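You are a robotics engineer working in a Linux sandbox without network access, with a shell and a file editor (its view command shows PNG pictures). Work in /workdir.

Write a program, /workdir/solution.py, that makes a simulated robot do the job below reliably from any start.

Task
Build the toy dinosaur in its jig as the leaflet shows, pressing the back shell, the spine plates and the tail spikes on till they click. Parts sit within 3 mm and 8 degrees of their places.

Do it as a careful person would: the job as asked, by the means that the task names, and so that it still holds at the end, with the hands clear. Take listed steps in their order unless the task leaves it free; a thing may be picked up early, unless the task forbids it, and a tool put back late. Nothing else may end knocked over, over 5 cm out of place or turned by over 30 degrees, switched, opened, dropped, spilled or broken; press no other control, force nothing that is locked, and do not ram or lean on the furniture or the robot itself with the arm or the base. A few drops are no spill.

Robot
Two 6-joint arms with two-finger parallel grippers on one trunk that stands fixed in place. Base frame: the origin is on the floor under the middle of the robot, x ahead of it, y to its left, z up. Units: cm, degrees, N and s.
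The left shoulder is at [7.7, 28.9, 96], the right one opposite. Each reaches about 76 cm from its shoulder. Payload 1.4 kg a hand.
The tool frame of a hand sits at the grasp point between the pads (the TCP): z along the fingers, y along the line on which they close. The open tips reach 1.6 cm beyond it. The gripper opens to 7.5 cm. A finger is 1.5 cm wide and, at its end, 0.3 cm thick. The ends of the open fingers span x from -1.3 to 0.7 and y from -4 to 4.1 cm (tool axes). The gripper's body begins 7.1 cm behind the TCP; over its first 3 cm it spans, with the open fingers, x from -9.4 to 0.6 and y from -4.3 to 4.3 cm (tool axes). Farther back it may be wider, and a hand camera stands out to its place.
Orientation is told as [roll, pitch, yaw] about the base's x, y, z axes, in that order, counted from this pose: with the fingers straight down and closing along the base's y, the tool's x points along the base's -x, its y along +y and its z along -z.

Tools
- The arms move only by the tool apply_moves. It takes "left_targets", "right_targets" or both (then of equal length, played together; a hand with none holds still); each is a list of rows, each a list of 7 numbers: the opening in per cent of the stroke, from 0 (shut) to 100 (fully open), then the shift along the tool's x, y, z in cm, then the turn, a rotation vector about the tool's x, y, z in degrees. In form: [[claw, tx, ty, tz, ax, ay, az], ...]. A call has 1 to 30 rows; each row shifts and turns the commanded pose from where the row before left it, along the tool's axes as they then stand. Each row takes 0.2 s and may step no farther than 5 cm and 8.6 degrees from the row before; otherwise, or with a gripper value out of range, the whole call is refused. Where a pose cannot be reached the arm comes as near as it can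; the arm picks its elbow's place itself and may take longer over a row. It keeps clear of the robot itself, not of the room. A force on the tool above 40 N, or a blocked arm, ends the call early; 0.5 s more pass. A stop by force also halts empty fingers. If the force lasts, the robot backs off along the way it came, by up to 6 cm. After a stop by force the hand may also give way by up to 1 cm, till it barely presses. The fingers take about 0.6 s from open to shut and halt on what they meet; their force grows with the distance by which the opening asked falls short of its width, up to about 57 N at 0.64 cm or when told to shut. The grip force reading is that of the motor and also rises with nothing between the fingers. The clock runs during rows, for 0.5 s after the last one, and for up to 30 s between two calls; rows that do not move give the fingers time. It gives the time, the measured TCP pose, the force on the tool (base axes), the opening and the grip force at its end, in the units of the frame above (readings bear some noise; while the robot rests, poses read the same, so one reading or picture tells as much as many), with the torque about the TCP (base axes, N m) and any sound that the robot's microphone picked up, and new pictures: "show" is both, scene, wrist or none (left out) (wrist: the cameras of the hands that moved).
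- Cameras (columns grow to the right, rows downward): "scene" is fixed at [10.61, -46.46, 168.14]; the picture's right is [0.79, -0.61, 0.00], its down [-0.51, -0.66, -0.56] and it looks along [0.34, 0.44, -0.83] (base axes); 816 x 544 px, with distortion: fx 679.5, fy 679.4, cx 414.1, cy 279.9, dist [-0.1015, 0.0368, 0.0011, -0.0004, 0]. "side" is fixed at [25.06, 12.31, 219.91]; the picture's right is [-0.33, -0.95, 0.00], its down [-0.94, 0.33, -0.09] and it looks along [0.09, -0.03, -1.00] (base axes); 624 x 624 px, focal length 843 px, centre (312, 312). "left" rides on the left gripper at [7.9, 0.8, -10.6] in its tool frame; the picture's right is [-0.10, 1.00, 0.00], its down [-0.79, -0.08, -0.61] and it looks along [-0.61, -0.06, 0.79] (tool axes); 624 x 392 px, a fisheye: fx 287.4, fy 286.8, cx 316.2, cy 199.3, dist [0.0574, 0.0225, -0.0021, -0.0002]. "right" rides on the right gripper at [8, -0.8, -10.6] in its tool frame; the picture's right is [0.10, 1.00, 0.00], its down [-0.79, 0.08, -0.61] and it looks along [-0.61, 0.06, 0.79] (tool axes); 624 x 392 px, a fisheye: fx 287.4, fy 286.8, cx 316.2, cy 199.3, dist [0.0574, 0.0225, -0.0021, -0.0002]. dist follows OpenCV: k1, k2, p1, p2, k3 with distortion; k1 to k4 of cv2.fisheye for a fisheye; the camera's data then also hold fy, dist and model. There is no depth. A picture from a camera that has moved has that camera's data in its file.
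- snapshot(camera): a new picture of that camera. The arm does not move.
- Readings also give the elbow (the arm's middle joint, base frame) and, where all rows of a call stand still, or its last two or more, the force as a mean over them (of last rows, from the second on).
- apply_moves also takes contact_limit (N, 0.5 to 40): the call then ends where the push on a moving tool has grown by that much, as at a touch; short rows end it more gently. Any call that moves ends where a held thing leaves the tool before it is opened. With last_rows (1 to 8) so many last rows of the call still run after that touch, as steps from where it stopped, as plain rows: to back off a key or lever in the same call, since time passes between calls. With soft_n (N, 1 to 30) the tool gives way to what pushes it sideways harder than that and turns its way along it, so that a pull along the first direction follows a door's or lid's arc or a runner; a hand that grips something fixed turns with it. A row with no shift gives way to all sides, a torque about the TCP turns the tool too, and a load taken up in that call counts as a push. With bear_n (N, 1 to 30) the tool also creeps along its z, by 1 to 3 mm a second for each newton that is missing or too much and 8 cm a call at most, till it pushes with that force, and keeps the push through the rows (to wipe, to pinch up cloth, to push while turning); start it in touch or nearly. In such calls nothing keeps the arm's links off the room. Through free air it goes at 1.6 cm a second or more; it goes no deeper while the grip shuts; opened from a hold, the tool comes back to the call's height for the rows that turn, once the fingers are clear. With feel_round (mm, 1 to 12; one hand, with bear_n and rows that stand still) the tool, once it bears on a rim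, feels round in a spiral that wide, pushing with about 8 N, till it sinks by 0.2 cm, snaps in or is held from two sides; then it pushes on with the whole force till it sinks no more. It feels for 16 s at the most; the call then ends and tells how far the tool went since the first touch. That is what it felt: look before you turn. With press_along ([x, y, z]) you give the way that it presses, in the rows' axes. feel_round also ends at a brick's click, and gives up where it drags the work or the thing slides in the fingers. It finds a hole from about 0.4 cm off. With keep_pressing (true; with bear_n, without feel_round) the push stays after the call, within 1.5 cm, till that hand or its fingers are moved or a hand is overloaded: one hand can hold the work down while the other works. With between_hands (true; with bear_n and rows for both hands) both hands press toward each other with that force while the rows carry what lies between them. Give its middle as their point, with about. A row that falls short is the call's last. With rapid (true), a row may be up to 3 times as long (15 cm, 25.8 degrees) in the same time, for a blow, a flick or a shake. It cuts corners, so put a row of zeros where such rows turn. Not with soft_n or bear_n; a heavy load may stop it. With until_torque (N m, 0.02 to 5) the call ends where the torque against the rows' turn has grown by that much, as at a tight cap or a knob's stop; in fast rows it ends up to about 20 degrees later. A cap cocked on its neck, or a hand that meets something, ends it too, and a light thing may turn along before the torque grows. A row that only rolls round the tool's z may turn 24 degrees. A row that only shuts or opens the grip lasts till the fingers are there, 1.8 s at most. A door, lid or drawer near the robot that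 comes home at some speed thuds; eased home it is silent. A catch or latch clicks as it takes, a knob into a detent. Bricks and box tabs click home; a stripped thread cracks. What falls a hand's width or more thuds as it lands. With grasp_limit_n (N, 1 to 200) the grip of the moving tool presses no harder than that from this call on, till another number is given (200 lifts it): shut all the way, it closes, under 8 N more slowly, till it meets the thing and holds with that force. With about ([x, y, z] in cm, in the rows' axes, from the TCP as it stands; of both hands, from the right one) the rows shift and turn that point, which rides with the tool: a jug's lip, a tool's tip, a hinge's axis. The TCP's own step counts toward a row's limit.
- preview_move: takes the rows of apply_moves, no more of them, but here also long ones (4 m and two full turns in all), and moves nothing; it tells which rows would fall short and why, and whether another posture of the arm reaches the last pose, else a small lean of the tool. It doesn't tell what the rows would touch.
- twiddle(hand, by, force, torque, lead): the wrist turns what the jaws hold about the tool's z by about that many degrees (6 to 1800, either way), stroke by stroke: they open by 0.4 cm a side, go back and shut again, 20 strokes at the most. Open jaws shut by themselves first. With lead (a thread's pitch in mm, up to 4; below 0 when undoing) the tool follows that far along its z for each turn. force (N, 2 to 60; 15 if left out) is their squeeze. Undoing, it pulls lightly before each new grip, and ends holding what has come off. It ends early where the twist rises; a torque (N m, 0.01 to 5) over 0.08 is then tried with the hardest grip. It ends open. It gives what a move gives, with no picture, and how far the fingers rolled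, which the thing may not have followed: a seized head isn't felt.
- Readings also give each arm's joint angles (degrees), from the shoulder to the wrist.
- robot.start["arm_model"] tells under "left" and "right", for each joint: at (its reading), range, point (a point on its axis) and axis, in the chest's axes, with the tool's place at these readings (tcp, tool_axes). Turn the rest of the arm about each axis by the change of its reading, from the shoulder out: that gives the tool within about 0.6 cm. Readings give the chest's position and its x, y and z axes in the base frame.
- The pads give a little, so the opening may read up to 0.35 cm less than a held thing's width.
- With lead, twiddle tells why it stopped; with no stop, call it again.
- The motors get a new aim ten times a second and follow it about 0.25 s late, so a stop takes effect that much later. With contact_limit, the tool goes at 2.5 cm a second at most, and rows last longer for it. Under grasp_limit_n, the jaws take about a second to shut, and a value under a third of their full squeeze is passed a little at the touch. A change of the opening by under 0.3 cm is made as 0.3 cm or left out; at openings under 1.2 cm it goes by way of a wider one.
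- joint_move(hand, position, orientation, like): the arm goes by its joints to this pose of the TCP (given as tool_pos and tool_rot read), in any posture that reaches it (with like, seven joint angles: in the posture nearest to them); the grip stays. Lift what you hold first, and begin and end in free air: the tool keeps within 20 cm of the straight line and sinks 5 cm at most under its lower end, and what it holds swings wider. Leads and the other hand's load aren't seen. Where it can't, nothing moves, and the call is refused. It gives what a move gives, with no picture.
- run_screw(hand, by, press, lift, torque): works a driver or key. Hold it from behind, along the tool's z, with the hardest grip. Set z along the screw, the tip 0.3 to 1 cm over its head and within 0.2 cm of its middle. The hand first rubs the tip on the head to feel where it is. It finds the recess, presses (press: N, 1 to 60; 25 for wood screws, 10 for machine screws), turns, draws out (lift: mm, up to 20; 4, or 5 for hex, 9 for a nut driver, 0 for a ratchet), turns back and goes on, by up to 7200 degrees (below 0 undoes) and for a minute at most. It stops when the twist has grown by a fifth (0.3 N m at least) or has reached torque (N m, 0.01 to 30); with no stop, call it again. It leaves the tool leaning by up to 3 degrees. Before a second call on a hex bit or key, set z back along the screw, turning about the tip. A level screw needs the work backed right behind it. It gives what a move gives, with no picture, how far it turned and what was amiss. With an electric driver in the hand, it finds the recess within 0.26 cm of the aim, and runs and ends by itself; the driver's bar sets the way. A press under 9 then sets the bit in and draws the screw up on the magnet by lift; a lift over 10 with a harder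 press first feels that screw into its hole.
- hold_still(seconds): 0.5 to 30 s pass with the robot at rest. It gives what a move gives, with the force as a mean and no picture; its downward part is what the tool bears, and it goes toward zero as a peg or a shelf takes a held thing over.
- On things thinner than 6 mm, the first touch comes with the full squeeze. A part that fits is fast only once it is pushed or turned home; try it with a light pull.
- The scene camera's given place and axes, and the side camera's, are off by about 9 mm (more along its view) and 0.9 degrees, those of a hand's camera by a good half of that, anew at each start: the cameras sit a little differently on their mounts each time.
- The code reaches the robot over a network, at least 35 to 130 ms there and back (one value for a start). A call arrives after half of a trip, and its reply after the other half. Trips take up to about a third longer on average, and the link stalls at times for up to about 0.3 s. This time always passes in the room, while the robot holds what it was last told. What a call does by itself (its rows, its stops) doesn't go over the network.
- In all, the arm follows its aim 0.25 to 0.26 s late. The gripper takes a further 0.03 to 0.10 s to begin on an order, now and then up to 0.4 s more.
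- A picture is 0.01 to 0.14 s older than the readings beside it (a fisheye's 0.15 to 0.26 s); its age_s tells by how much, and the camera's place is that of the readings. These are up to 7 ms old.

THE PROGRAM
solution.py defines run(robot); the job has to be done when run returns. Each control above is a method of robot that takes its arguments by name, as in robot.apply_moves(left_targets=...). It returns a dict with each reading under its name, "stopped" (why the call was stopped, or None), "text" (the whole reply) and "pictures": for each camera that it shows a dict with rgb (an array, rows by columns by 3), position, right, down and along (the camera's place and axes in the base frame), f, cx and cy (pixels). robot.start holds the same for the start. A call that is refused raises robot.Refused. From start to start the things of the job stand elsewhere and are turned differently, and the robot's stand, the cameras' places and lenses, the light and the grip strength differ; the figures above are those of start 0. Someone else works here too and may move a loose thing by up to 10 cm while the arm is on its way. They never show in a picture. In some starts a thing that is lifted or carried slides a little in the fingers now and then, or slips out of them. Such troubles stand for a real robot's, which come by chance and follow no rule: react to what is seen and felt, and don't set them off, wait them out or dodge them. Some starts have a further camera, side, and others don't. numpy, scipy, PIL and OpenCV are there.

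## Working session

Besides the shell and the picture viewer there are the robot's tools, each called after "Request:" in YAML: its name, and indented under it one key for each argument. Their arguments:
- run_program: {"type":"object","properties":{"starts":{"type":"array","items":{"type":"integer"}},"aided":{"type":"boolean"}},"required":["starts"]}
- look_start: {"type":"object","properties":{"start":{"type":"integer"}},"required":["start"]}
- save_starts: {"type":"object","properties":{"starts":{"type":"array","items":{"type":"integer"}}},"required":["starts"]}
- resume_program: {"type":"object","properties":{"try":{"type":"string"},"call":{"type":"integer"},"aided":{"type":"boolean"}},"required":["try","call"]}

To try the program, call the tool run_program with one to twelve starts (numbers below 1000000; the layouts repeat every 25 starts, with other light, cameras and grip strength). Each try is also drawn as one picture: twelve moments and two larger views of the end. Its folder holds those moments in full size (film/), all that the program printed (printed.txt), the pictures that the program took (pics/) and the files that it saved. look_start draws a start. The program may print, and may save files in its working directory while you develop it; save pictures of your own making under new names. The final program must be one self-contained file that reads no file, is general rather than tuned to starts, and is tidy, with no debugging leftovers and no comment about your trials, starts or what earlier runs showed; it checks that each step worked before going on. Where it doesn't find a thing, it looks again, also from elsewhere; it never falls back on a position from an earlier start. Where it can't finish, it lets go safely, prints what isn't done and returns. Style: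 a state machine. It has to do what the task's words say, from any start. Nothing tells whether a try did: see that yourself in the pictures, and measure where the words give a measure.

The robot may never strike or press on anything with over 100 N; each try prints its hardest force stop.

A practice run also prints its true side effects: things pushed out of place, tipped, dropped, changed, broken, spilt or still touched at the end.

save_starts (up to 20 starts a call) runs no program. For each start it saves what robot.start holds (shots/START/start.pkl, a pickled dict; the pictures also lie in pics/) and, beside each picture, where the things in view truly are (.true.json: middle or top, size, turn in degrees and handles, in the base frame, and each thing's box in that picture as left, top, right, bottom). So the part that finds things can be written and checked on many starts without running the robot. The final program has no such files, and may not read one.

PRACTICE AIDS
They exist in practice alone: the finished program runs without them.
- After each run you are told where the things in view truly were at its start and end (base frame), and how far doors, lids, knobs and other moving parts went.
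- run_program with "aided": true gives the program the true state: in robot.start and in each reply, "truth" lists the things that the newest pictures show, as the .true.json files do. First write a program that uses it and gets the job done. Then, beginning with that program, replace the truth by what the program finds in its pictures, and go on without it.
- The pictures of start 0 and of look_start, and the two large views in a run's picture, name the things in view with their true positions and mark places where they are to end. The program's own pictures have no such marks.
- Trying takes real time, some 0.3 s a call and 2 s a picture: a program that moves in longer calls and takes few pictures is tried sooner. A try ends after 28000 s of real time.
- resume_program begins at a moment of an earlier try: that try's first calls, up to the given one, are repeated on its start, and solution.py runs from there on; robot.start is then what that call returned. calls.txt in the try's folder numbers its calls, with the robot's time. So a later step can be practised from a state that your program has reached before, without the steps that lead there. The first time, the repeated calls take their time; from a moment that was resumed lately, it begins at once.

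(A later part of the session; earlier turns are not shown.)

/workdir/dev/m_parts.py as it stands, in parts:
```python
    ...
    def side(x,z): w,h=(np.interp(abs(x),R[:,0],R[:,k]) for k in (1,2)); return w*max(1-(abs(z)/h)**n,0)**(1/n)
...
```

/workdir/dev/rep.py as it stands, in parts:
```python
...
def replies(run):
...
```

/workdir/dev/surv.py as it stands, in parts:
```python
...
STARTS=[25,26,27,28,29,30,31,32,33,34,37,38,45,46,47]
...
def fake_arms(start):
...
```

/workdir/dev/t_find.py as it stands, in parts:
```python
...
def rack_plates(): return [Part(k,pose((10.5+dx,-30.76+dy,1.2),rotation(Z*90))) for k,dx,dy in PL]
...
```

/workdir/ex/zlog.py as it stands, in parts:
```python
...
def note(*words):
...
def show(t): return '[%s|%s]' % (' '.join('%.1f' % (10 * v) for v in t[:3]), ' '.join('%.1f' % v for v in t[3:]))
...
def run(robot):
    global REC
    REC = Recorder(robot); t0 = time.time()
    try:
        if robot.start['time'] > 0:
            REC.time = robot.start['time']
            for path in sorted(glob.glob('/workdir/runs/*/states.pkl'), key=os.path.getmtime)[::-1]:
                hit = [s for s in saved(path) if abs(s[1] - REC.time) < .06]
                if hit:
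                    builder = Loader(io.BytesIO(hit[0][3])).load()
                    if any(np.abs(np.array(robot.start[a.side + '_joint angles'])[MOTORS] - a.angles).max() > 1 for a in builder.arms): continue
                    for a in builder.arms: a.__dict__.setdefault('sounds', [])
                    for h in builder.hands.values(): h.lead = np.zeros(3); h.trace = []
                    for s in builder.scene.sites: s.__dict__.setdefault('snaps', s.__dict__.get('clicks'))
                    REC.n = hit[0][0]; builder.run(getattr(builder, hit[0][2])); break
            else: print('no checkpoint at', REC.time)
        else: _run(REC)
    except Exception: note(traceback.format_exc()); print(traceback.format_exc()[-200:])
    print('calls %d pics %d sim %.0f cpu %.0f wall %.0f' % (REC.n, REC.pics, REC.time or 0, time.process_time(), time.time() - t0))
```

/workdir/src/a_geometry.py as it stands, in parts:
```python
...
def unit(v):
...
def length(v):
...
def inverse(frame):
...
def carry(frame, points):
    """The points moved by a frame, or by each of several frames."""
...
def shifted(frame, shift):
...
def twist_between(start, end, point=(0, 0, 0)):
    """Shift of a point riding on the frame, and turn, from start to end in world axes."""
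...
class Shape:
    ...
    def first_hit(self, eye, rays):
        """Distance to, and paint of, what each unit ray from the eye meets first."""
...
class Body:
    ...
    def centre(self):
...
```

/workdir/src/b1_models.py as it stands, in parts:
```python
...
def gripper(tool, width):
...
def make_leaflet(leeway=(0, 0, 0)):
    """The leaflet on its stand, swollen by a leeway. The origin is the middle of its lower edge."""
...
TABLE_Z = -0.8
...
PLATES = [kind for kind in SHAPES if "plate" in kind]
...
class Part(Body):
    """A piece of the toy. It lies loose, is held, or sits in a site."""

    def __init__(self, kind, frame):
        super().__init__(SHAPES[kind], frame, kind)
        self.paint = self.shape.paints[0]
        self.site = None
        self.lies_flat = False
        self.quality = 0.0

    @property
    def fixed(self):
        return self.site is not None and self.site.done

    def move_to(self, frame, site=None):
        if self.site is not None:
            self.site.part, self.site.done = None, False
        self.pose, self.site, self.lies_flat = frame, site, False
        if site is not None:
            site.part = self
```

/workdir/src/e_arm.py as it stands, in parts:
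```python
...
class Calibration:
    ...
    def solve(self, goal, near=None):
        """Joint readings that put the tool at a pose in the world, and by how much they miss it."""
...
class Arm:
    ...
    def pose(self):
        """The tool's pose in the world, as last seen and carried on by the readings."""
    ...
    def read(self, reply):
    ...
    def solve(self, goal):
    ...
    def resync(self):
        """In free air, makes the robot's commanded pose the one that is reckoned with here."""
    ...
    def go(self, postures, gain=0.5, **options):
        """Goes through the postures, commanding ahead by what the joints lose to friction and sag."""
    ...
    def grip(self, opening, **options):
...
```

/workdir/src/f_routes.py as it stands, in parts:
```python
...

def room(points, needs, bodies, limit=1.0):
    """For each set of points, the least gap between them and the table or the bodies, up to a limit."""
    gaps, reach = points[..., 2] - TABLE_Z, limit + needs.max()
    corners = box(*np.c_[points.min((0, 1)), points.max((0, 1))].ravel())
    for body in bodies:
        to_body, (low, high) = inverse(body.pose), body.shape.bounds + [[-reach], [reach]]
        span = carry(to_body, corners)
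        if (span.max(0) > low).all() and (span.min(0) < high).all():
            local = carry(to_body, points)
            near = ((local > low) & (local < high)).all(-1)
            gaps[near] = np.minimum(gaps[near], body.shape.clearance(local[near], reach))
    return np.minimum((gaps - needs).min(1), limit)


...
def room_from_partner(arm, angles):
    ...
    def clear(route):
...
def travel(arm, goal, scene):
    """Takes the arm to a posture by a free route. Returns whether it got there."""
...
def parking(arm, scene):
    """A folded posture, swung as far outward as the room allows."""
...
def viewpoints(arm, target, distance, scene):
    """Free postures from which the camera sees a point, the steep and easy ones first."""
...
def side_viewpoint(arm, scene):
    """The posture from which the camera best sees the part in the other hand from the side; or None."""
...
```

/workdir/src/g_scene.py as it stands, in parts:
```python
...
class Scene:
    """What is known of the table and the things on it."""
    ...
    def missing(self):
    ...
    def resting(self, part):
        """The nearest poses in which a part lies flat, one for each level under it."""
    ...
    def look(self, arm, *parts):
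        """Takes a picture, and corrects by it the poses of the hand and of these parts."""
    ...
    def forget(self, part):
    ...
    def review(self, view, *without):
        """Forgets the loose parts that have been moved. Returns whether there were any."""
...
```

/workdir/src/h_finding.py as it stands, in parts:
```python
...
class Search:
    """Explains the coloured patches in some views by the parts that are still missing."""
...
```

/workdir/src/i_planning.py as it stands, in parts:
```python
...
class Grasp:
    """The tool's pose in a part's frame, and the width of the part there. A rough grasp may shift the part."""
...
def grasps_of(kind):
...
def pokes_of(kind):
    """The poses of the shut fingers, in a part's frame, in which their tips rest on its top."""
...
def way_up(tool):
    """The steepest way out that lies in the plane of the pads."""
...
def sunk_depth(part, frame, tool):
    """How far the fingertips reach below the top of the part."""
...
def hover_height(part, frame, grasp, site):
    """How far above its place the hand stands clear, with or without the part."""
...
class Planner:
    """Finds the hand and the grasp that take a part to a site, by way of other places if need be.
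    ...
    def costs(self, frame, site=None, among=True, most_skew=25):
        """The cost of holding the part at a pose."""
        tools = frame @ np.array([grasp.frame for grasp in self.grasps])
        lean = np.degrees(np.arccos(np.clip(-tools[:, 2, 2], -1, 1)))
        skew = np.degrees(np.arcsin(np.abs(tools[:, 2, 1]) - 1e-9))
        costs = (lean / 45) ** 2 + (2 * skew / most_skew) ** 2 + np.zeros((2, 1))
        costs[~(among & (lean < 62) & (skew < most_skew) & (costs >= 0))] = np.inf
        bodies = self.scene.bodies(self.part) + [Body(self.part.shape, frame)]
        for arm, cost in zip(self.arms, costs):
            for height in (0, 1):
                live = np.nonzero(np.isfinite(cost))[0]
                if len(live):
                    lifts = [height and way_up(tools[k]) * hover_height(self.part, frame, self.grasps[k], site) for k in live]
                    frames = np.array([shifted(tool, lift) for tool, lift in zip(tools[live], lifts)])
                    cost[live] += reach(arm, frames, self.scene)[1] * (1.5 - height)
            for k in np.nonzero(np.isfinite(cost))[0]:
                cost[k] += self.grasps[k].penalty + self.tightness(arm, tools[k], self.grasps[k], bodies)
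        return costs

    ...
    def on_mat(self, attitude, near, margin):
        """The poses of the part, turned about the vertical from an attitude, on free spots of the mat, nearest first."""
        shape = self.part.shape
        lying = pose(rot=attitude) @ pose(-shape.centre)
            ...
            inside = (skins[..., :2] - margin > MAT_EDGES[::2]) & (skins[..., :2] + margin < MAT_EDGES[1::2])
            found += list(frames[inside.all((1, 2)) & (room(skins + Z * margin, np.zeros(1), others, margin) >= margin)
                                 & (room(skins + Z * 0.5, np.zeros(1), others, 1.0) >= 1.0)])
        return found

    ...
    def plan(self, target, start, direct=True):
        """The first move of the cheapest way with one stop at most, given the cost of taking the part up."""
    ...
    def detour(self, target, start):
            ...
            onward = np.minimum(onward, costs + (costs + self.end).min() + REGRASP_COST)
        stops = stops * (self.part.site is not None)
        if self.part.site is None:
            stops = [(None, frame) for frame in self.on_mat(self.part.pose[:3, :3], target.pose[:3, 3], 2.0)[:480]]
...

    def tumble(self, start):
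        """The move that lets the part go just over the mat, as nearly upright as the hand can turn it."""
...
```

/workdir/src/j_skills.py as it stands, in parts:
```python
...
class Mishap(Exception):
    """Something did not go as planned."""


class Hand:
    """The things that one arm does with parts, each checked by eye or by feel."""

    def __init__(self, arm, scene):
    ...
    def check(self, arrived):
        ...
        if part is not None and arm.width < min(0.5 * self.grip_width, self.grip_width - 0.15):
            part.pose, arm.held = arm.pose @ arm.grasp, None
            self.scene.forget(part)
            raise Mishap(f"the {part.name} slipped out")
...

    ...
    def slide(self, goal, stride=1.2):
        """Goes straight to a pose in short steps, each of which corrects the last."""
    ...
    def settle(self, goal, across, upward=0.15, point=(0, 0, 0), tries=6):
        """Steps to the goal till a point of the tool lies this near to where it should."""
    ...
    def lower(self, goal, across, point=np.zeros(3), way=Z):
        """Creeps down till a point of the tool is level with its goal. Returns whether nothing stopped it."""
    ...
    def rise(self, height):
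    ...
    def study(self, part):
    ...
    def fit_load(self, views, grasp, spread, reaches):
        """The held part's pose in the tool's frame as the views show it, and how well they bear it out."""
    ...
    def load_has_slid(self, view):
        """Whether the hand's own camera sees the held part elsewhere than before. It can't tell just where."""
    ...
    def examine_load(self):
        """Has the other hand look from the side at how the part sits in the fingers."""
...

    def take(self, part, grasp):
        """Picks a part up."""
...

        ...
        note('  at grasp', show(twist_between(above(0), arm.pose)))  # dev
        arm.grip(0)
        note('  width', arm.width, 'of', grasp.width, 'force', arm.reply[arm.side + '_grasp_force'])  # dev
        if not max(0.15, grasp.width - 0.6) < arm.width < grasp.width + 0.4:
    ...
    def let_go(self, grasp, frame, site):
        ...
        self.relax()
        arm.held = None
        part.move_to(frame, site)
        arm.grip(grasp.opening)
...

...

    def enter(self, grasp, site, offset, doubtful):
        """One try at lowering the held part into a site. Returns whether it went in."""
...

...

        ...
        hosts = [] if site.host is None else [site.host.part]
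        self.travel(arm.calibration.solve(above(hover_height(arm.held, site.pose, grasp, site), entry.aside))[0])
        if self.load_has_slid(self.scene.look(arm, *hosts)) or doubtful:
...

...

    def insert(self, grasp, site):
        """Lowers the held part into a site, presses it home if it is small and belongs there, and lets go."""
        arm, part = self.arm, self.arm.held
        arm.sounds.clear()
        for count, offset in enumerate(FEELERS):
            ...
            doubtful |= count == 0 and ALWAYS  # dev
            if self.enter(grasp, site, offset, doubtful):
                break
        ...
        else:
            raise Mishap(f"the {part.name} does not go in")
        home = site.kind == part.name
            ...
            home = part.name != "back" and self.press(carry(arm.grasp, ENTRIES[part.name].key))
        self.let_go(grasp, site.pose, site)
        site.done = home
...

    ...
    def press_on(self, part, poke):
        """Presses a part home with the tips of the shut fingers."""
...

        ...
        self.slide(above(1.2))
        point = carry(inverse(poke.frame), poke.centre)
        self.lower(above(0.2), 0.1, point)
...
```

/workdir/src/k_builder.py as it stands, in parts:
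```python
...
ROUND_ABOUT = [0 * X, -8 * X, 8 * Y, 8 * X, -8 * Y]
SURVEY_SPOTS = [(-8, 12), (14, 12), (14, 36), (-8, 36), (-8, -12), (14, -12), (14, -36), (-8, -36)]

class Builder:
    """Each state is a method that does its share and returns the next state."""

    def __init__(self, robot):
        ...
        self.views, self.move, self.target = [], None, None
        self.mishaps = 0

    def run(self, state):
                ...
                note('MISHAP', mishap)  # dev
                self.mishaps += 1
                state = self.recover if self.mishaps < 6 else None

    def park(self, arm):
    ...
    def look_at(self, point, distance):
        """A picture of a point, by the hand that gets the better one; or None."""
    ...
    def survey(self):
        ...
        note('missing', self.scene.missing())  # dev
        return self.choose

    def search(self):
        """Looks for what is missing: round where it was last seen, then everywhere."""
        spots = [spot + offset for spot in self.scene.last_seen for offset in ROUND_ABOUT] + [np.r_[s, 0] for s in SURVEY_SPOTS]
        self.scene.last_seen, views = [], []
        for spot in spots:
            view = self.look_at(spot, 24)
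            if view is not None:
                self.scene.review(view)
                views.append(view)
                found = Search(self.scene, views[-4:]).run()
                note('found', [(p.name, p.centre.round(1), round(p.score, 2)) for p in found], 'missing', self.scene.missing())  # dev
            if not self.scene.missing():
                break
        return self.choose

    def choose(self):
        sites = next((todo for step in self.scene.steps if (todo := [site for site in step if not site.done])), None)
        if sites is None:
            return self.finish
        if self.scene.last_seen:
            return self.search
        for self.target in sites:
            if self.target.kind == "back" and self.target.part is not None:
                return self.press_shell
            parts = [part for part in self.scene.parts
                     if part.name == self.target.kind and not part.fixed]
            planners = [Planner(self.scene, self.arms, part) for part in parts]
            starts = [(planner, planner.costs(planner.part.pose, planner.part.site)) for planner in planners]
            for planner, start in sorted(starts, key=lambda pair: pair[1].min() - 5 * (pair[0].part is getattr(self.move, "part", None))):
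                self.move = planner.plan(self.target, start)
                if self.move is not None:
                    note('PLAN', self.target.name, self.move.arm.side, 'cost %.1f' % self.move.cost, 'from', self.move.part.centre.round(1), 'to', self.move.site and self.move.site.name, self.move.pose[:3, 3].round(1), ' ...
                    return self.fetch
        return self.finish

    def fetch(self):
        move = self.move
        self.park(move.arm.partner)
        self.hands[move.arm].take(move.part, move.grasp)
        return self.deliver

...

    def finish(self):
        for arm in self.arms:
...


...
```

```bash
cd /workdir && python3 - <<'E'
p='src/f_routes.py'; s=open(p).read()
s=s.replace('''def room(points, needs, bodies, limit=1.0):
    """For each set of points, the least gap between them and the table or the bodies, up to a limit."""
    gaps, reach = points[..., 2] - TABLE_Z, limit + needs.max()''','''def room(points, needs, bodies, limit=1.0, floor=TABLE_Z):
    """For each set of points, the least gap between them and the floor or the bodies, up to a limit."""
    gaps, reach = points[..., 2] - floor, limit + needs.max()''')
open(p,'w').write(s)
p='src/i_planning.py'; s=open(p).read()
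s=s.replace('''            found += list(frames[inside.all((1, 2)) & (room(skins + Z * margin, np.zeros(1), others, margin) >= margin)
                                 & (room(skins + Z * 0.5, np.zeros(1), others, 1.0) >= 1.0)])''','''            found += list(frames[inside.all((1, 2)) & (room(skins, np.zeros(1), others, margin, -np.inf) >= margin)])''')
s=s.replace('''        costs = (lean / 45) ** 2 + (2 * skew / most_skew) ** 2 + np.zeros((2, 1))
        costs[~(among & (lean < 62) & (skew < most_skew) & (costs >= 0))] = np.inf
''','''        allowed = among & np.tile((lean < 62) & (skew < most_skew), (2, 1))
        costs = np.where(allowed, (lean / 45) ** 2 + (2 * skew / most_skew) ** 2, np.inf)
''')
s=s.replace('''                    lifts = [height and way_up(tools[k]) * hover_height(self.part, frame, self.grasps[k], site) for k in live]
                    frames = np.array([shifted(tool, lift) for tool, lift in zip(tools[live], lifts)])
''','''                    frames = tools[live]
                    for tool, k in zip(frames, live if height else []):
                        tool[:3, 3] += way_up(tool) * hover_height(self.part, frame, self.grasps[k], site)
''')
s=s.replace('''        stops = stops * (self.part.site is not None)
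        if self.part.site is None:''','''        if self.part.site is None:''')
open(p,'w').write(s)

p='src/j_skills.py'; s=open(p).read()
a=s.index("    def take(self, part, grasp):"); b=s.index("    def enter(self, grasp")
s=s[:a]+'''    @property
    def hold(self):
        """The grasp that the hand really has."""
        return Grasp(inverse(self.arm.grasp), self.grip_width + 0.1, rough=self.glimpse is None)

    def take(self, part, grasp):
        """Picks a part up."""
        def above(height):
            tool = part.pose @ grasp.frame
            return shifted(tool, way_up(tool) * height)

        arm, hover = self.arm, hover_height(part, part.pose, grasp, part.site)
        near = max(sunk_depth(part, part.pose, above(0)), 0.8) + 0.5
        arm.grip(grasp.opening)
        self.travel(arm.calibration.solve(above(hover))[0])
        if self.scene.review(self.study(part), part):
            raise Mishap("something has been moved")
        self.slide(above(near), 2.0)
        self.settle(above(near), 0.2, 0.3)
        self.trace = []  # dev
        self.lower(above(0.5), 0.3, way=way_up(arm.pose))
        self.study(part)
        self.lower(above(0), 0.08, way=way_up(arm.pose))
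        note('  lower', *self.trace)  # dev
        note('  at grasp', show(twist_between(above(0), arm.pose)))  # dev
        arm.grip(0, grasp_limit_n=12 if grasp.rough else 200)
        note('  width', arm.width, 'of', grasp.width, 'force', arm.reply[arm.side + '_grasp_force'])  # dev
        if not max(0.15, grasp.width - (2.0 if grasp.rough else 0.6)) < arm.width < grasp.width + 0.5:
            self.scene.forget(part)
            raise Mishap(f"the fingers missed the {part.name}")
        view = self.scene.look(arm, part)
        part.move_to(part.pose)
        arm.held, arm.grasp, self.grip_width = part, inverse(arm.pose) @ part.pose, arm.width
        self.glimpse = None if grasp.rough else self.fit_load([view], arm.grasp, 0.2, (6, 3))[0]
        note('  grasp', show(twist_between(inverse(grasp.frame), arm.grasp, part.shape.centre)), '' if grasp.rough else 'glimpse ' + show(twist_between(arm.grasp, self.glimpse, part.shape.centre)))  # dev
        self.rise(1.0)
        self.rise(hover - 1.0)

    def relax(self):
        """Stops pushing, and stays where it is."""
        self.check(self.arm.go([self.arm.angles], 0))

    def let_go(self, frame, site):
        arm, part, grasp = self.arm, self.arm.held, self.hold
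        self.relax()
        arm.held = None
        part.move_to(frame, site)
        arm.grip(grasp.opening)
        self.rise(0.6)
        self.rise(hover_height(part, frame, grasp, site) - 0.6)

    def set_down(self, frame):
        """Puts the held part on the mat."""
        def above(height):
            return shifted(frame, Z * height) @ inverse(arm.grasp)

        arm, part, rough = self.arm, self.arm.held, self.hold.rough
        self.travel(arm.calibration.solve(above(hover_height(part, frame, self.hold, None)))[0])
        view = self.scene.look(arm)
        if self.scene.review(view, part):
            raise Mishap("something has been moved")
        if not rough and self.load_has_slid(view):
            self.examine_load()
        self.slide(above(1.0), 1.5)
        self.lower(above(0), 0.3)
        note('  down', show(twist_between(above(0), arm.pose)))  # dev
        self.let_go(frame, None)
        part.lies_flat = True
        if rough or min(length(twist_between(frame, rest)[3:]) for rest in self.scene.resting(part)) > 5:
            self.scene.forget(part)
        else:
            self.study(part)

'''+s[b:]
s=s.replace("def enter(self, grasp, site, offset, doubtful):","def enter(self, site, offset, doubtful):")
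s=s.replace("hover_height(arm.held, site.pose, grasp, site), entry.aside","hover_height(arm.held, site.pose, self.hold, site), entry.aside")
s=s.replace('''    def insert(self, grasp, site):
        """Lowers the held part into a site, presses it home if it is small and belongs there, and lets go."""
        arm, part = self.arm, self.arm.held
''','''    def insert(self, site, twin):
        """Lowers the held part into a site, presses it home if it is small and belongs there, and lets go."""
        arm, part = self.arm, self.arm.held
        arm.grasp, self.glimpse = arm.grasp @ inverse(twin), self.glimpse @ inverse(twin)
''')
s=s.replace("self.enter(grasp, site, offset, doubtful)","self.enter(site, offset, doubtful)")
s=s.replace('''            raise Mishap(f"the {part.name} does not go in")''','''            raise Stuck(f"the {part.name} does not go in")''')
s=s.replace("self.let_go(grasp, site.pose, site)","self.let_go(site.pose, site)")
s=s.replace("point = carry(inverse(poke.frame), poke.centre)","point = carry(inverse(poke.frame), Z * part.shape.bounds[1, 2])")
s=s.replace('''    """Something did not go as planned."""
''','''    """Something did not go as planned."""


class Stuck(Mishap):
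    """A part can't be placed the way it is held."""
''')
s=s.replace('''            part.pose, arm.held = arm.pose @ arm.grasp, None
            self.scene.forget(part)''','''            arm.held = None
            self.scene.forget(part)''')
s=s.replace("        arm.grip(0)\n        arm.sounds.clear()","        arm.grip(0, grasp_limit_n=200)\n        arm.sounds.clear()")
open(p,'w').write(s)

p='src/k_builder.py'; s=open(p).read()
a=s.index("    def search(self):"); b=s.index("    def finish(self):")
s=s[:a]+'''    def search(self):
        """Looks for what is missing: round where it was last seen, then everywhere."""
        spots = [spot + offset for spot in self.scene.last_seen for offset in ROUND_ABOUT]
        self.scene.last_seen, views = [], []
        for spot in spots + [np.r_[spot, 0] for spot in SURVEY_SPOTS + FAR_SPOTS]:
            view = self.look_at(spot, 24)
            if view is not None:
                self.scene.review(view)
                views.append(view)
                found = Search(self.scene, views[-4:]).run() if len(views) > 1 else []
                note('found', [(p.name, p.centre.round(1), round(p.score, 2)) for p in found], 'missing', self.scene.missing())  # dev
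            if not self.scene.missing():
                break
        self.scene.last_seen = []
        return self.choose

    def choose(self):
        """Picks the next site to fill, and plans how."""
        sites = next((todo for step in self.scene.steps if (todo := [site for site in step if not site.done])), None)
        if sites is None:
            return self.finish
        if self.scene.last_seen:
            return self.search
        self.target = self.target if self.target in sites else sites[0]
        seated = self.target.part
        if seated is not None and seated.name == self.target.kind and self.may_press:
            return self.press_home
        planners = [Planner(self.scene, self.arms, part, grasps_of(part.name)) for part in self.scene.parts
                    if part.name == self.target.kind and not part.fixed and seated in (None, part)]
        if not planners:
            self.scene.last_seen = [self.target.pose[:3, 3]]
            raise Mishap(f"no {self.target.kind} is to be seen")
        starts = [(planner, planner.costs(planner.part.pose, planner.part.site)) for planner in planners]
        starts.sort(key=lambda pair: pair[1].min() - 5 * (self.move is not None and pair[0].part is self.move.part))
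        for method, (planner, start) in itertools.product((Planner.plan, Planner.detour), starts):
            self.move = method(planner, self.target, start)
            if np.isfinite(self.move.cost):
                note('PLAN', self.target.name, method.__name__, self.move.arm.side, 'cost %.1f' % self.move.cost, 'from', self.move.part.centre.round(1), 'to', self.move.site and self.move.site.name, self.move.pose[:3, 3].round(1), 'grasp', self.move.grasp.rough, self.move.grasp.frame[:3].T.round(2).tolist()[1:])  # dev
                return self.fetch
        for planner in planners:
            self.scene.forget(planner.part)
        raise Mishap(f"no {self.target.kind} is within reach")

    def fetch(self):
        move = self.move
        self.park(move.arm.partner)
        self.hands[move.arm].take(move.part, move.grasp)
        return self.deliver

    def deliver(self):
        move, self.may_press = self.move, True
        self.park(move.arm.partner)
        if move.site is None:
            self.hands[move.arm].set_down(move.pose)
        else:
            self.hands[move.arm].insert(move.site, move.pose)
        return self.choose

    def press_home(self):
        """Presses the part that sits loose in the target with the fingertips."""
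        part, self.may_press = self.target.part, False
        planner = Planner(self.scene, self.arms, part, pokes_of(part.name))
        move = planner.move(planner.costs(part.pose), None, part.pose)
        if np.isfinite(move.cost):
            self.park(move.arm.partner)
            self.hands[move.arm].press_on(part, move.grasp)
        if not self.target.done:
            raise Mishap(f"the {part.name} does not snap")
        return self.choose

    def recover(self):
        """Gets the hands clear after a mishap."""
        for arm, hand in self.hands.items():
            if arm.held is None and arm.opening == 0:
                arm.grip(max(arm.width + 1, 1.5))
            if arm.pose[2, 3] < 15:
                hand.relax()
                hand.rise(3)
                arm.resync()
        return self.replan if any(arm.held for arm in self.arms) else self.choose

    def replan(self):
        """Finds where the held part can go with the grasp that the hand has now."""
        arm = next(arm for arm in self.arms if arm.held is not None)
        hold, part = self.hands[arm].hold, arm.held
        planner = Planner(self.scene, self.arms, part, [hold, *grasps_of(part.name)])
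        start = np.full((2, len(planner.grasps)), np.inf)
        start[self.arms.index(arm), 0] = 0
        self.move = planner.plan(self.target, start, not isinstance(self.mishap, Stuck))
        if hold.rough or not np.isfinite(self.move.cost) or self.mishaps > MOST_MISHAPS:
            mover, start = planner.mover(start)
            self.move = mover.tumble(start)
        note('REPLAN', 'cost %.1f' % self.move.cost, 'to', self.move.site and self.move.site.name, self.move.pose[:3, 3].round(1))  # dev
        return self.deliver if np.isfinite(self.move.cost) else self.finish

'''+s[b:]
s=s.replace('''                self.mishaps += 1
                state = self.recover if self.mishaps < 6 else None''','''                self.mishap, self.mishaps = mishap, self.mishaps + 1
                state = self.recover if self.mishaps < MOST_MISHAPS else None''')
s=s.replace('''        self.mishaps = 0
''','''        self.mishap, self.mishaps, self.may_press = None, 0, True
''')
s=s.replace('''

class Builder:''','''FAR_SPOTS = [(24, 24), (24, -24), (0, 46), (0, -52), (22, 44), (22, -48)]
MOST_MISHAPS = 8


class Builder:''')
s=s.replace("        return self.choose\n\n    def search","        return self.search if self.scene.missing() else self.choose\n\n    def search")
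open(p,'w').write(s)

p='ex/zlog.py'; s=open(p).read()
s=s.replace("REC.n = hit[0][0]; builder.run","builder.__dict__.setdefault('may_press', True); builder.move = builder.move if hit[0][2] in ('fetch', 'deliver') else None\n                    if 'hack' in globals(): hack(builder, hit[0][0])\n                    REC.n = hit[0][0]; builder.run")
open(p,'w').write(s)
E
cat > dev/t_plan.py <<'E'
from t_find import *
def load(s):
    lp,parts=pickle.load(open(f'scene{s}.pkl','rb')); sc=Scene(); sc.leaflet.pose=lp; sc.leaflet.shape=make_leaflet((.6,.6,0))
    sc.parts=rack_plates()
    for p in sc.parts:
        site=min((x for x in sc.sites if x.name=='rack'),key=lambda x:length(x.pose[:3,3]-p.pose[:3,3])); p.site=site; site.part=p
    sc.parts+=[Part(k,f) for k,f in parts]
    for p in sc.parts:
        if p.name=='spike':
            z=p.pose[:3,2]; x=unit(-Z+z[2]*z); p.pose=pose(p.pose[:3,3],np.c_[x,np.cross(z,x),z])
    arms=fake_arms(s)[0]; arms[0].partner,arms[1].partner=arms[1],arms[0]
    for a in arms: a.calibration.angles=parking(a,sc); a.calibration.flaws[1]*=0
    return sc,arms
def sim(s,only=None):
    sc,arms=load(s); out=[]; T=time.process_time(); moves=0
    for step in sc.steps:
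        for site in step:
            t=time.process_time(); msg=site.kind[:2]+':'; last=None
            for hop in range(5):
                loose=[p for p in sc.parts if p.name==site.kind and not p.fixed]
                if not loose: msg+='NONE'; break
                if only and site.kind not in only: loose[0].move_to(site.pose,site); site.done=True; msg=''; break
                st=[(pl,pl.costs(pl.part.pose,pl.part.site)) for pl in (Planner(sc,arms,p,grasps_of(p.name)) for p in loose)]
                st.sort(key=lambda q:q[1].min()-5*(q[0].part is last))
                for me,(pl,start) in itertools.product((Planner.plan,Planner.detour),st):
                    w=me(pl,site,start)
                    if np.isfinite(w.cost): break
                else:
                    p=st[-1][0].part; msg+='FAIL%s'%(p.centre.round()[:2]); p.move_to(site.pose,site); site.done=True; break
                msg+='%s%s%s%.0f'%('D' if me is Planner.detour else '','~' if w.grasp.rough else '',w.arm.side[0],w.cost); moves+=1; p=last=w.part
                p.move_to(w.pose if w.site is None else w.site.pose@w.pose,w.site)
                if w.site is None: p.pose=sc.resting(p)[0]
                if w.site is site: site.done=True; break
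                msg+='>'
            if len(msg)>5 or msg[-1:]>'3': out.append(msg+('[%.0fs]'%(time.process_time()-t) if time.process_time()-t>8 else ''))
    print(s,'moves',moves,'%.0fs'%(time.process_time()-T),' '.join(out),flush=True)
if __name__=='__main__':
    for s in (map(int,sys.argv[1:]) if sys.argv[1:] else STARTS): sim(s)
E
cat > ex/exp6.py <<'E'


def hack(b, n):
    if n == 647:
        for s in b.scene.sites:
            if s.kind in PLATES: s.done = True
E
bash build.sh ex/zlog.py ex/exp6.py; cd dev; timeout 500 python3 t_plan.py 26 2>&1 | tail -5
```

```text
2371 solution.py
26 moves 27 42s le:l5>l1 le:l6>l1 sm:r7>l3 sp:r11>l5 sp:r10>l5 sp:r10>l5 sp:r11>l5
```

```bash
cd /workdir/dev; nohup python3 t_plan.py 25 27 28 29 30 31 32 33 34 37 38 45 46 47 > plan1.txt 2>&1 &
```

```text
(no output)
```

Request:
resume_program:
  try: "022_start26"
  call: 564

```text
start 26: the program ran to its end; ended at 1098 s after 501 calls; force stops 0; side effects: dino plate4 is still touched; picture: runs/023_start26/film.png
truly, at the start (base frame, cm): belly shell middle [32.0, 42.9, 74.1], turned 83.0 degrees; dinosaur leg middle [25.4, 45.1, 75.6], turned -37.0 degrees; dinosaur leg middle [40.0, 49.5, 74.8], turned -57.0 degrees; dinosaur leg middle [28.0, 22.4, 75.6], turned 172.0 degrees; dinosaur leg middle [54.6, 19.5, 75.6], turned -122.0 degrees; dinosaur head middle [28.9, -22.4, 74.1], turned -100.0 degrees; dinosaur tail middle [24.0, 0.7, 74.1], turned -80.0 degrees; back shell middle [59.6, 40.3, 74.2], turned 48.0 degrees; small spine plate middle [46.0, -21.0, 74.6], turned -90.0 degrees; medium spine plate middle [46.0, -31.0, 74.9], turned -90.0 degrees; large spine plate middle [51.5, -21.0, 75.2], turned -90.0 degrees; medium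 spine plate middle [46.0, -16.0, 74.9], turned -90.0 degrees; small spine plate middle [51.5, -16.0, 74.6], turned -90.0 degrees; medium spine plate middle [51.5, -26.0, 74.9], turned -90.0 degrees; small spine plate middle [46.0, -26.0, 74.6], turned -90.0 degrees; small spine plate middle [51.5, -31.0, 74.6], turned -90.0 degrees
truly, at the end (base frame, cm): belly shell middle [41.1, 9.9, 77.3], turned -91.0 degrees; dinosaur leg middle [44.5, 13.0, 76.7], turned -91.0 degrees; dinosaur leg middle [44.4, 6.7, 76.7], turned -90.0 degrees; dinosaur leg middle [37.8, 13.1, 76.6], turned 93.0 degrees; dinosaur leg middle [37.7, 6.6, 76.7], turned 95.0 degrees; dinosaur head middle [41.1, 20.3, 78.4], turned -89.0 degrees; dinosaur tail middle [40.9, -2.7, 78.3], turned -90.0 degrees; back shell middle [41.1, 9.9, 80.2], turned -90.0 degrees; small spine plate middle [29.9, 13.2, 73.0], turned -104.0 degrees; medium spine plate middle [46.0, -31.0, 74.9], turned -90.0 degrees; large spine plate middle [51.5, -21.0, 75.2], turned -90.0 degrees; medium spine plate middle [46.0, -16.0, 74.9], turned -90.0 degrees; small spine plate middle [41.3, 14.4, 84.4], turned -91.0 degrees; medium spine plate middle [51.5, -26.0, 74.9], turned -90.0 degrees; small spine plate middle [29.5, -8.3, 73.0], turned 28.0 degrees; small spine plate middle [51.5, -31.0, 74.6], turned -90.0 degrees
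calls 1065 pics 73 sim 1098 cpu 33 wall 593
```

```bash
cd /workdir; cat dev/plan1.txt; cut -c1-210 runs/023*/log.txt | grep -v 'look#\|STATE\|lower\|width' | head -120
```

```text
25 moves 31 92s le:l7>l0 le:l7>l1 me:r4 sm:Dr56>D~r55>D~r55>D~r55>D~r55>[43s] sp:r9>r5 sp:r9>r5 sp:D~r19>l9>l5[15s] sp:D~r12>l5[10s]
27 moves 27 44s le:l10>r2 he:r4 ba:l9>l1[8s] la:r9>l1 me:r4 sm:r5 sm:r6 me:r5 sm:r8>r0 sp:r9>r5 sp:r5 sp:r13>r5 sp:D~r16>r5[11s]
28 moves 25 45s le:l5>r1 le:l6>l1 sp:r4 sp:l10>l5 sp:r12>r5 sp:r11>l5
29 moves 24 54s le:l5>l1 he:r4 sm:r5 sp:r4 sp:r9>r5 sp:r12>r5 sp:D~r14>l5[19s]
30 moves 27 101s le:l5>l1 le:l6>l0 ba:D~l9>l0[63s] me:r5>l0 sm:r6>l0 sp:r11>r5 sp:r5 sp:r6 sp:r11>r5
31 moves 24 40s le:l5>l1 sm:r5 sp:r9>r5 sp:r5 sp:r9>r5 sp:r12>r5
32 moves 26 96s he:r4>l0 ba:D~l9>l0[53s] sm:r6 me:r6>l1 la:r9>l1 me:r5 sm:r10>l1 me:r5 sm:r10>r2 sp:r4 sp:r4 sp:D~r19>r5[14s] sp:NONE
33 moves 31 125s le:l4 le:l5>l1 le:Dl11>l6>l1[29s] ba:D~l18>l0[51s] sm:r7>l0 me:r6>l1 la:r9>l1 me:r4 sm:r10>l0 me:r5 sm:r10>r2 sp:r4 sp:r9>r5 sp:r5 sp:D~l17>l5[14s]
34 moves 23 49s ta:D~r8>r0[18s] ba:l4 sp:r9>r5 sp:r6 sp:r10>r5 sp:r6
37 moves 26 46s le:l5>l1 le:l7>l0 he:r5>l0[8s] sm:r5>l0 sp:l5 sp:r9>r5 sp:r5 sp:r12>r5
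564 591s PLAN small plate on the back plan right cost 1.7 from [  5.  -30.8   1.8] to small plate on the back [0. 0. 0.] grasp False [[0.0, 1.0, 0.0], [0.5, 0.0, -0.87], [-0.58, 0.0, 1.85]]
578 611s   at grasp [-0.8 0.1 1.2|-0.6 -0.2 -0.0]
580 613s   grasp [0.4 0.2 0.8|-1.1 -0.5 -0.8] glimpse [-0.3 0.1 0.4|-0.4 -0.7 -0.2]
586 621s   held 0.75 [-0.5 -0.0 0.3|0.3 -2.0 -0.0] w 0.4
587 622s   EXAMINE 1 0.73 [-2.3 0.1 2.3|-0.1 -5.2 0.2] [np.float64(0.77), np.float64(0.74), np.float64(0.7), np.float64(0.75), np.float64(0.67), np.float64(0.74)]
587 622s MISHAP the small plate has slid in the fingers
588 623s REPLAN cost 4.3 to medium plate on the tail [0. 0. 0.]
590 628s   held 0.83 [0.1 -0.2 0.4|-0.1 -0.8 0.3] w 0.4
591 629s   EXAMINE 1 0.78 [-1.0 -0.1 1.8|0.2 -2.6 0.7] [np.float64(0.77), np.float64(0.75), np.float64(0.79), np.float64(0.8), np.float64(0.55), np.float64(0.77)]
609 643s   enter -2,-11,49 35,17,51 -8,-14,-7 | -5,-20,35 -9,-24,19 -9,-19,15 10,2,16 7,2,16 6,3,15 -11,-11,-6 > 39 [0.4 0.1 3.9|0.3 0.3 -0.2] [-0.22  0.11 -0.63]
616 649s PLAN small plate on the back plan left cost 0.0 from [ 0.1 -8.1  7.4] to small plate on the back [-0. -0.  0.] grasp False [[0.0, 1.0, 0.0], [0.0, 0.0, -1.0], [-0.1, 0.0, 2.03]]
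630 671s   at grasp [-1.0 0.0 0.0|0.8 -0.3 0.3]
632 673s   grasp [-0.7 -0.5 -1.8|-1.2 1.5 -0.2] glimpse [0.5 0.0 -0.4|0.1 1.8 0.1]
637 678s   held 0.76 [0.3 -0.0 -0.9|0.3 -2.7 0.0] w 0.4
638 680s   EXAMINE 1 0.84 [1.9 -0.1 -5.3|2.8 -9.6 -0.7] [np.float64(0.78), np.float64(0.82), np.float64(0.77), np.float64(0.79), np.float64(0.8), np.float64(0.75)]
638 680s MISHAP the small plate has slid in the fingers
638 680s REPLAN cost 55.5 to None [-10.2   4.2   1.4]
640 686s   held 0.70 [-0.3 0.2 0.4|-0.5 0.2 0.1] w 0.4
647 692s   down [-0.2 -0.2 -0.5|0.0 -0.0 0.1]
656 702s found [] missing ['small plate']
659 706s found [('small plate', array([-11.1,   3.5,   0.5]), np.float64(0.89))] missing []
659 706s PLAN small plate on the back plan right cost 1.7 from [  5.  -35.8   1.8] to small plate on the back [-0. -0.  0.] grasp False [[0.0, 1.0, 0.0], [0.5, 0.0, -0.87], [-0.58, 0.0, 1.85]]
676 728s   at grasp [-0.5 -0.4 -0.7|-0.3 -0.8 0.2]
678 730s   grasp [-0.9 0.1 -0.1|-0.3 -0.3 0.5] glimpse [-0.2 0.0 0.3|-0.2 -0.3 0.1]
684 738s   held 0.66 [-0.5 0.1 0.1|-0.2 -1.3 -0.0] w 0.4
685 739s   EXAMINE 1 0.69 [-2.2 0.4 2.4|-0.4 -3.7 -0.1] [np.float64(0.68), np.float64(0.66), np.float64(0.64), np.float64(0.69), np.float64(0.65), np.float64(0.68)]
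685 739s MISHAP the small plate has slid in the fingers
685 739s REPLAN cost 1.1 to small plate on the back [0. 0. 0.]
687 742s   held 0.74 [-0.0 0.0 0.3|0.1 -0.2 -0.1] w 0.4
688 744s   EXAMINE 1 0.74 [-0.7 0.1 1.2|0.0 -0.3 -0.0] [np.float64(0.74), np.float64(0.75), np.float64(0.72), np.float64(0.73), np.float64(0.75), np.float64(0.73)]
704 758s   enter -1,-12,46 5,-0,50 3,2,26 1,-0,11 -1,-3,-1 | -1,-3,36 -2,-3,21 -5,-7,-11 > 55 [1.1 3.4 5.8|1.2 -1.0 0.5] [-0.16 -0.37 -0.74]
709 763s   held 0.75 [-0.1 0.0 0.2|0.0 -0.1 -0.1] w 0.4
728 778s   enter -9,9,80 -10,7,42 -6,-10,9 -5,-10,10 -5,-9,11 -6,-11,10 14,13,-5 | 11,16,32 9,11,28 -5,-4,8 -5,-4,6 5,2,22 10,11,37 -3,-6,-17 > 47 [-0.2 -0.3 4.7|0.2 0.1 -0.1] [-0.    0.1  -0.64]
733 782s   held 0.74 [-0.1 -0.0 0.4|-0.1 0.3 0.1] w 0.4
734 784s   EXAMINE 1 0.74 [0.3 -0.0 -0.2|0.1 0.2 -0.3] [np.float64(0.77), np.float64(0.79), np.float64(0.77), np.float64(0.77), np.float64(0.75), np.float64(0.72)]
752 798s   enter 4,13,71 -11,-8,4 -12,-12,0 | -19,-7,34 -10,-8,31 9,15,30 -6,-14,5 1,-3,0 > 49 [1.1 0.8 4.9|0.7 -0.1 -0.0] [ 0.05  0.15 -0.6 ]
757 803s   held 0.74 [-0.2 0.0 0.2|0.0 -0.0 -0.1] w 0.4
766 810s   enter 7,-11,80 -10,-24,6 -12,-11,4 | -17,-6,35 -18,-6,33 7,18,19 4,15,21 3,5,53 > 125 [0.2 1.7 12.5|0.3 0.3 0.1] [ 0.15 -0.02 -0.63]
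770 814s   held 0.73 [-0.2 0.0 0.2|0.0 -0.2 -0.2] w 0.4
785 826s   enter -3,-4,65 4,2,31 -0,-2,21 -3,-5,-1 | -4,0,34 -3,2,30 0,5,33 4,9,8 -2,-6,-18 > 52 [0.3 -0.9 5.2|0.7 0.4 0.1] [-0.07 -0.09 -0.58]
790 831s   held 0.71 [-0.2 0.0 0.0|0.0 -0.0 -0.1] w 0.4
804 844s   enter 1,7,83 15,25,65 -21,-20,-34 | -12,-10,25 1,7,21 -14,-15,-13 > 65 [-0.1 0.2 5.6|0.1 -0.9 0.3] [-0.03 -0.02 -0.57]
809 849s   held 0.71 [-0.1 0.0 0.1|-0.0 -0.1 -0.1] w 0.4
810 850s   EXAMINE 1 0.71 [-1.3 0.2 2.2|-0.2 -0.4 -0.1] [np.float64(0.71), np.float64(0.69), np.float64(0.7), np.float64(0.72), np.float64(0.54), np.float64(0.67)]
830 866s   enter -6,-5,49 -2,-4,35 -0,-2,20 -0,-3,17 6,3,14 -1,-9,-5 | -9,-7,29 -6,-7,25 -2,-2,27 14,13,9 6,4,7 0,-3,2 > 42 [0.8 0.5 4.2|0.7 -0.6 0.2] [-0.24 -0.02 -0.7 ]
835 871s   held 0.75 [0.1 -0.0 -0.5|0.0 0.5 -0.2] w 0.4
854 886s   enter 1,-3,41 -0,-4,30 1,-3,16 0,-7,-1 | -3,-8,35 -3,-9,10 -2,-8,8 7,1,23 6,13,32 -7,-2,-25 > 40 [0.6 0.2 4.0|0.4 0.1 0.1] [-0.03  0.07 -0.68]
857 889s MISHAP the small plate does not go in
862 893s REPLAN cost 4.3 to large plate on the back [-0.  0.  0.]
864 897s   held 0.67 [-0.1 -0.1 -0.0|-0.0 1.9 0.0] w 0.4
865 898s   EXAMINE 1 0.68 [0.2 -0.1 0.6|0.2 4.9 0.4] [np.float64(0.67), np.float64(0.65), np.float64(0.68), np.float64(0.64), np.float64(0.66), np.float64(0.68)]
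885 914s   enter -2,13,61 2,-2,12 4,-4,10 -1,-5,7 3,-2,9 7,4,9 7,5,11 3,0,2 | 7,3,49 7,8,42 2,5,12 2,4,11 1,4,10 -0,2,6 -8,-6,-12 > 36 [-0.7 -0.7 3.6|0.2 0.2 -0.1] [-0.15  0.01 -0.61]
892 920s MISHAP the small plate is not where it should be
896 932s found [] missing ['small plate']
899 937s found [] missing ['small plate']
902 942s found [] missing ['small plate']
906 955s found [('small plate', array([-11.6, -18.1,   0.4]), np.float64(0.48))] missing []
906 955s PLAN small plate on the back plan right cost 1.7 from [ 10.5 -25.8   1.8] to small plate on the back [0. 0. 0.] grasp False [[0.0, 1.0, 0.0], [0.5, 0.0, -0.87], [-0.58, 0.0, 1.85]]
920 971s   at grasp [0.0 -0.4 -0.5|-0.5 -1.0 -0.1]
922 973s   grasp [-0.7 -0.1 -0.4|-0.8 -0.4 0.3] glimpse [-0.2 0.0 0.2|-0.3 -0.0 0.1]
928 980s   held 0.71 [-0.4 0.1 0.4|0.3 -2.3 -0.3] w 0.4
929 982s   EXAMINE 1 0.75 [-2.6 0.3 3.6|0.2 -3.1 -0.2] [np.float64(0.74), np.float64(0.72), np.float64(0.71), np.float64(0.73), np.float64(0.74), np.float64(0.74)]
929 982s MISHAP the small plate has slid in the fingers
929 982s REPLAN cost 1.0 to small plate on the back [-0.  0.  0.]
931 985s   held 0.68 [-0.1 0.0 0.3|-0.1 -0.3 -0.1] w 0.4
932 986s   EXAMINE 1 0.66 [-0.4 0.0 0.5|0.3 0.0 -0.6] [np.float64(0.66), np.float64(0.65), np.float64(0.66), np.float64(0.68), np.float64(0.61), np.float64(0.65)]
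940 992s   enter -3,-5,42 -4,-5,39 8,8,45 5,8,34 5,8,33 | 6,6,74 > 146 [0.5 0.5 14.6|-0.1 -0.3 0.0] [-0.11 -0.17 -0.71]
945 997s   held 0.71 [0.0 0.1 0.3|0.0 -0.2 -0.1] w 0.4
958 1007s   enter -5,2,66 -11,-5,26 -6,-6,17 -2,-1,-2 | -7,5,30 -4,3,29 -4,3,29 -4,4,30 8,0,30 2,-6,17 25,21,74 > 146 [2.3 2.2 14.6|1.1 -0.5 -0.1] [-0.16 -0.13 -0.98]
963 1012s   held 0.69 [-0.1 0.0 0.1|-0.2 -0.2 -0.1] w 0.4
964 1013s   EXAMINE 1 0.72 [-0.6 0.1 0.9|-0.4 -0.8 0.1] [np.float64(0.74), np.float64(0.75), np.float64(0.71), np.float64(0.74), np.float64(0.66), np.float64(0.72)]
979 1025s   enter 5,-5,66 2,-8,48 -0,7,-5 | -4,5,26 -5,4,26 0,-1,13 -1,-0,10 1,8,-6 > 48 [-0.6 0.3 4.8|-0.0 0.5 0.1] [ 0.07 -0.07 -0.57]
984 1030s   held 0.67 [0.0 0.1 0.1|0.3 -0.1 -0.2] w 0.4
998 1041s   enter -13,-5,42 -12,-1,23 -11,-1,-7 | -13,-2,25 -7,-13,25 4,-1,42 4,1,45 5,2,9 -3,-8,-6 > 51 [-0.0 0.9 5.1|-0.2 -0.0 -0.0] [ 0.03  0.09 -0.66]
1002 1045s   held 0.66 [0.0 0.1 0.1|0.3 -0.1 -0.2] w 0.4
1009 1050s   enter -2,7,72 -18,-14,8 21,28,57 | 10,18,77 > 149 [0.8 0.6 14.9|0.4 -0.5 -0.1] [-0.12 -0.16 -0.56]
1013 1055s   held 0.67 [0.1 0.1 0.1|0.2 0.1 -0.3] w 0.4
1019 1060s   enter -2,-12,83 10,3,80 8,1,38 -5,12,42 | -4,14,76 > 148 [-1.6 1.4 14.8|0.6 0.4 0.1] [-0.07 -0.19 -0.59]
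1024 1065s   held 0.71 [0.1 0.1 0.1|0.3 0.1 -0.2] w 0.4
1025 1066s   EXAMINE 1 0.71 [-0.6 0.1 1.5|0.5 1.2 -0.3] [np.float64(0.7), np.float64(0.7), np.float64(0.66), np.float64(0.7), np.float64(0.63), np.float64(0.66)]
1042 1079s   enter -6,1,57 15,8,54 7,2,19 0,-9,2 | -2,-10,39 -4,-12,21 -4,1,10 -2,-2,6 -0,-3,5 -0,-3,3 > 46 [1.0 1.0 4.6|0.8 -0.3 0.0] [-0.22 -0.   -0.64]
1047 1083s   held 0.76 [-0.1 0.0 -0.1|0.1 -0.1 -0.2] w 0.4
1062 1096s   enter 1,-3,39 15,8,14 2,-0,14 1,-2,13 -1,-4,14 -1,-3,-5 | -3,-2,39 2,0,33 10,13,-25 > 48 [2.2 1.9 4.8|0.5 0.6 -0.0] [-0.25 -0.2  -0.6 ]
1065 1098s MISHAP the small plate does not go in
```

```bash
cd /workdir/dev; cat > dbg3.py <<'E'
from rep import *
st,out=replies('023_start26'); b=state('023_start26',587); sc=b.scene
holder=b.arms[1]; arm=b.arms[0]; load=holder.held
print(load.centre, holder.pose[:3,:3].T.round(2).tolist())
bodies=[load,*gripper(holder.pose,holder.width),*sc.bodies(load)]
skin=carry(load.pose,load.shape.skin[::2]); skin+=.1*(load.centre-skin)
for d in (20,24,29):
    for c,a in viewpoints(arm,load.centre,d,sc)[:14]:
        eye=carry(arm.calibration.tool(a),arm.mount[:3,3])
        print(d,'%.1f'%c,unit(eye-load.centre).round(2),'%.1f'%room_from_partner(arm,a[None])[0],'%.2f'%np.mean(first_hit(bodies,eye,unit(skin-eye))[2]==0))
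print(side_viewpoint(arm,sc))
E
python3 dbg3.py; cat plan1.txt | tail -4
```

```text
[-0.075  4.983 14.044] [[0.0, -0.86, -0.51], [-1.0, 0.0, -0.01], [0.01, 0.51, -0.86]]
20 1.5 [-0.43  0.24  0.87] -11.2 0.00
20 1.6 [-0.25  0.42  0.87] -11.3 0.39
20 1.6 [-0.49 -0.01  0.87] -11.1 0.00
20 1.8 [ 0.04 -0.03  1.  ] -9.5 0.00
20 1.8 [0.11 0.13 0.99] -10.4 0.00
20 1.8 [-0.11 -0.13  0.99] -10.2 0.00
20 1.8 [-0.04  0.03  1.  ] -9.1 0.00
20 2.0 [0.01 0.33 0.94] -10.5 0.00
20 2.1 [-0.29 -0.16  0.94] -10.6 0.00
20 2.2 [-0.01  0.49  0.87] -11.3 0.90
20 2.2 [-0.42 -0.25  0.87] -11.1 0.00
20 2.3 [-0.17 -0.28  0.94] -10.6 0.00
20 2.3 [0.17 0.28 0.94] -10.5 0.00
20 2.6 [-0.56  0.29  0.78] -11.8 0.39
24 1.9 [-0.43  0.24  0.87] -8.6 0.00
24 2.0 [-0.49 -0.01  0.87] -8.7 0.00
24 2.1 [-0.25  0.42  0.87] -8.5 0.39
24 2.5 [-0.42 -0.25  0.87] -8.8 0.00
24 2.6 [-0.11 -0.13  0.99] -10.4 0.00
24 2.6 [-0.56  0.29  0.78] -8.4 0.39
24 2.6 [-0.01  0.49  0.87] -8.5 0.90
24 2.6 [0.11 0.13 0.99] -10.5 0.00
24 2.7 [-0.17 -0.28  0.94] -10.2 0.00
24 2.7 [0.17 0.28 0.94] -9.8 0.00
24 2.7 [-0.34  0.53  0.78] -8.3 0.42
24 2.7 [-0.63 -0.02  0.78] -8.4 0.32
24 3.3 [-0.53 -0.34  0.78] -8.4 0.00
24 3.3 [-0.02  0.63  0.78] -8.3 0.90
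29 2.6 [-0.56  0.29  0.78] -3.6 0.39
29 2.7 [-0.63 -0.02  0.78] -4.5 0.32
29 2.8 [-0.34  0.53  0.78] -4.1 0.42
29 3.8 [-0.53 -0.34  0.78] -6.7 0.00
29 3.9 [-0.02  0.63  0.78] -5.2 0.90
29 4.0 [-0.67  0.34  0.65] -2.7 0.48
29 4.2 [-0.41  0.63  0.65] -2.6 0.48
29 4.2 [-0.75 -0.04  0.65] -2.8 0.52
29 4.7 [-0.63 -0.41  0.65] -5.5 0.16
29 4.8 [-0.04  0.75  0.65] -2.5 0.90
29 5.8 [-0.77  0.38  0.51] -1.4 0.52
29 5.9 [-0.86 -0.05  0.51] -1.5 0.65
29 5.9 [-0.47  0.72  0.51] -1.3 0.55
29 6.5 [-0.05  0.86  0.51] -1.2 0.90
None
33 moves 31 125s le:l4 le:l5>l1 le:Dl11>l6>l1[29s] ba:D~l18>l0[51s] sm:r7>l0 me:r6>l1 la:r9>l1 me:r4 sm:r10>l0 me:r5 sm:r10>r2 sp:r4 sp:r9>r5 sp:r5 sp:D~l17>l5[14s]
34 moves 23 49s ta:D~r8>r0[18s] ba:l4 sp:r9>r5 sp:r6 sp:r10>r5 sp:r6
37 moves 26 46s le:l5>l1 le:l7>l0 he:r5>l0[8s] sm:r5>l0 sp:l5 sp:r9>r5 sp:r5 sp:r12>r5
38 moves 23 69s le:l5>r1 le:D~l58>r0[31s] sp:r4 sp:r5 sp:r7 sp:D~r15>r5[14s]
```

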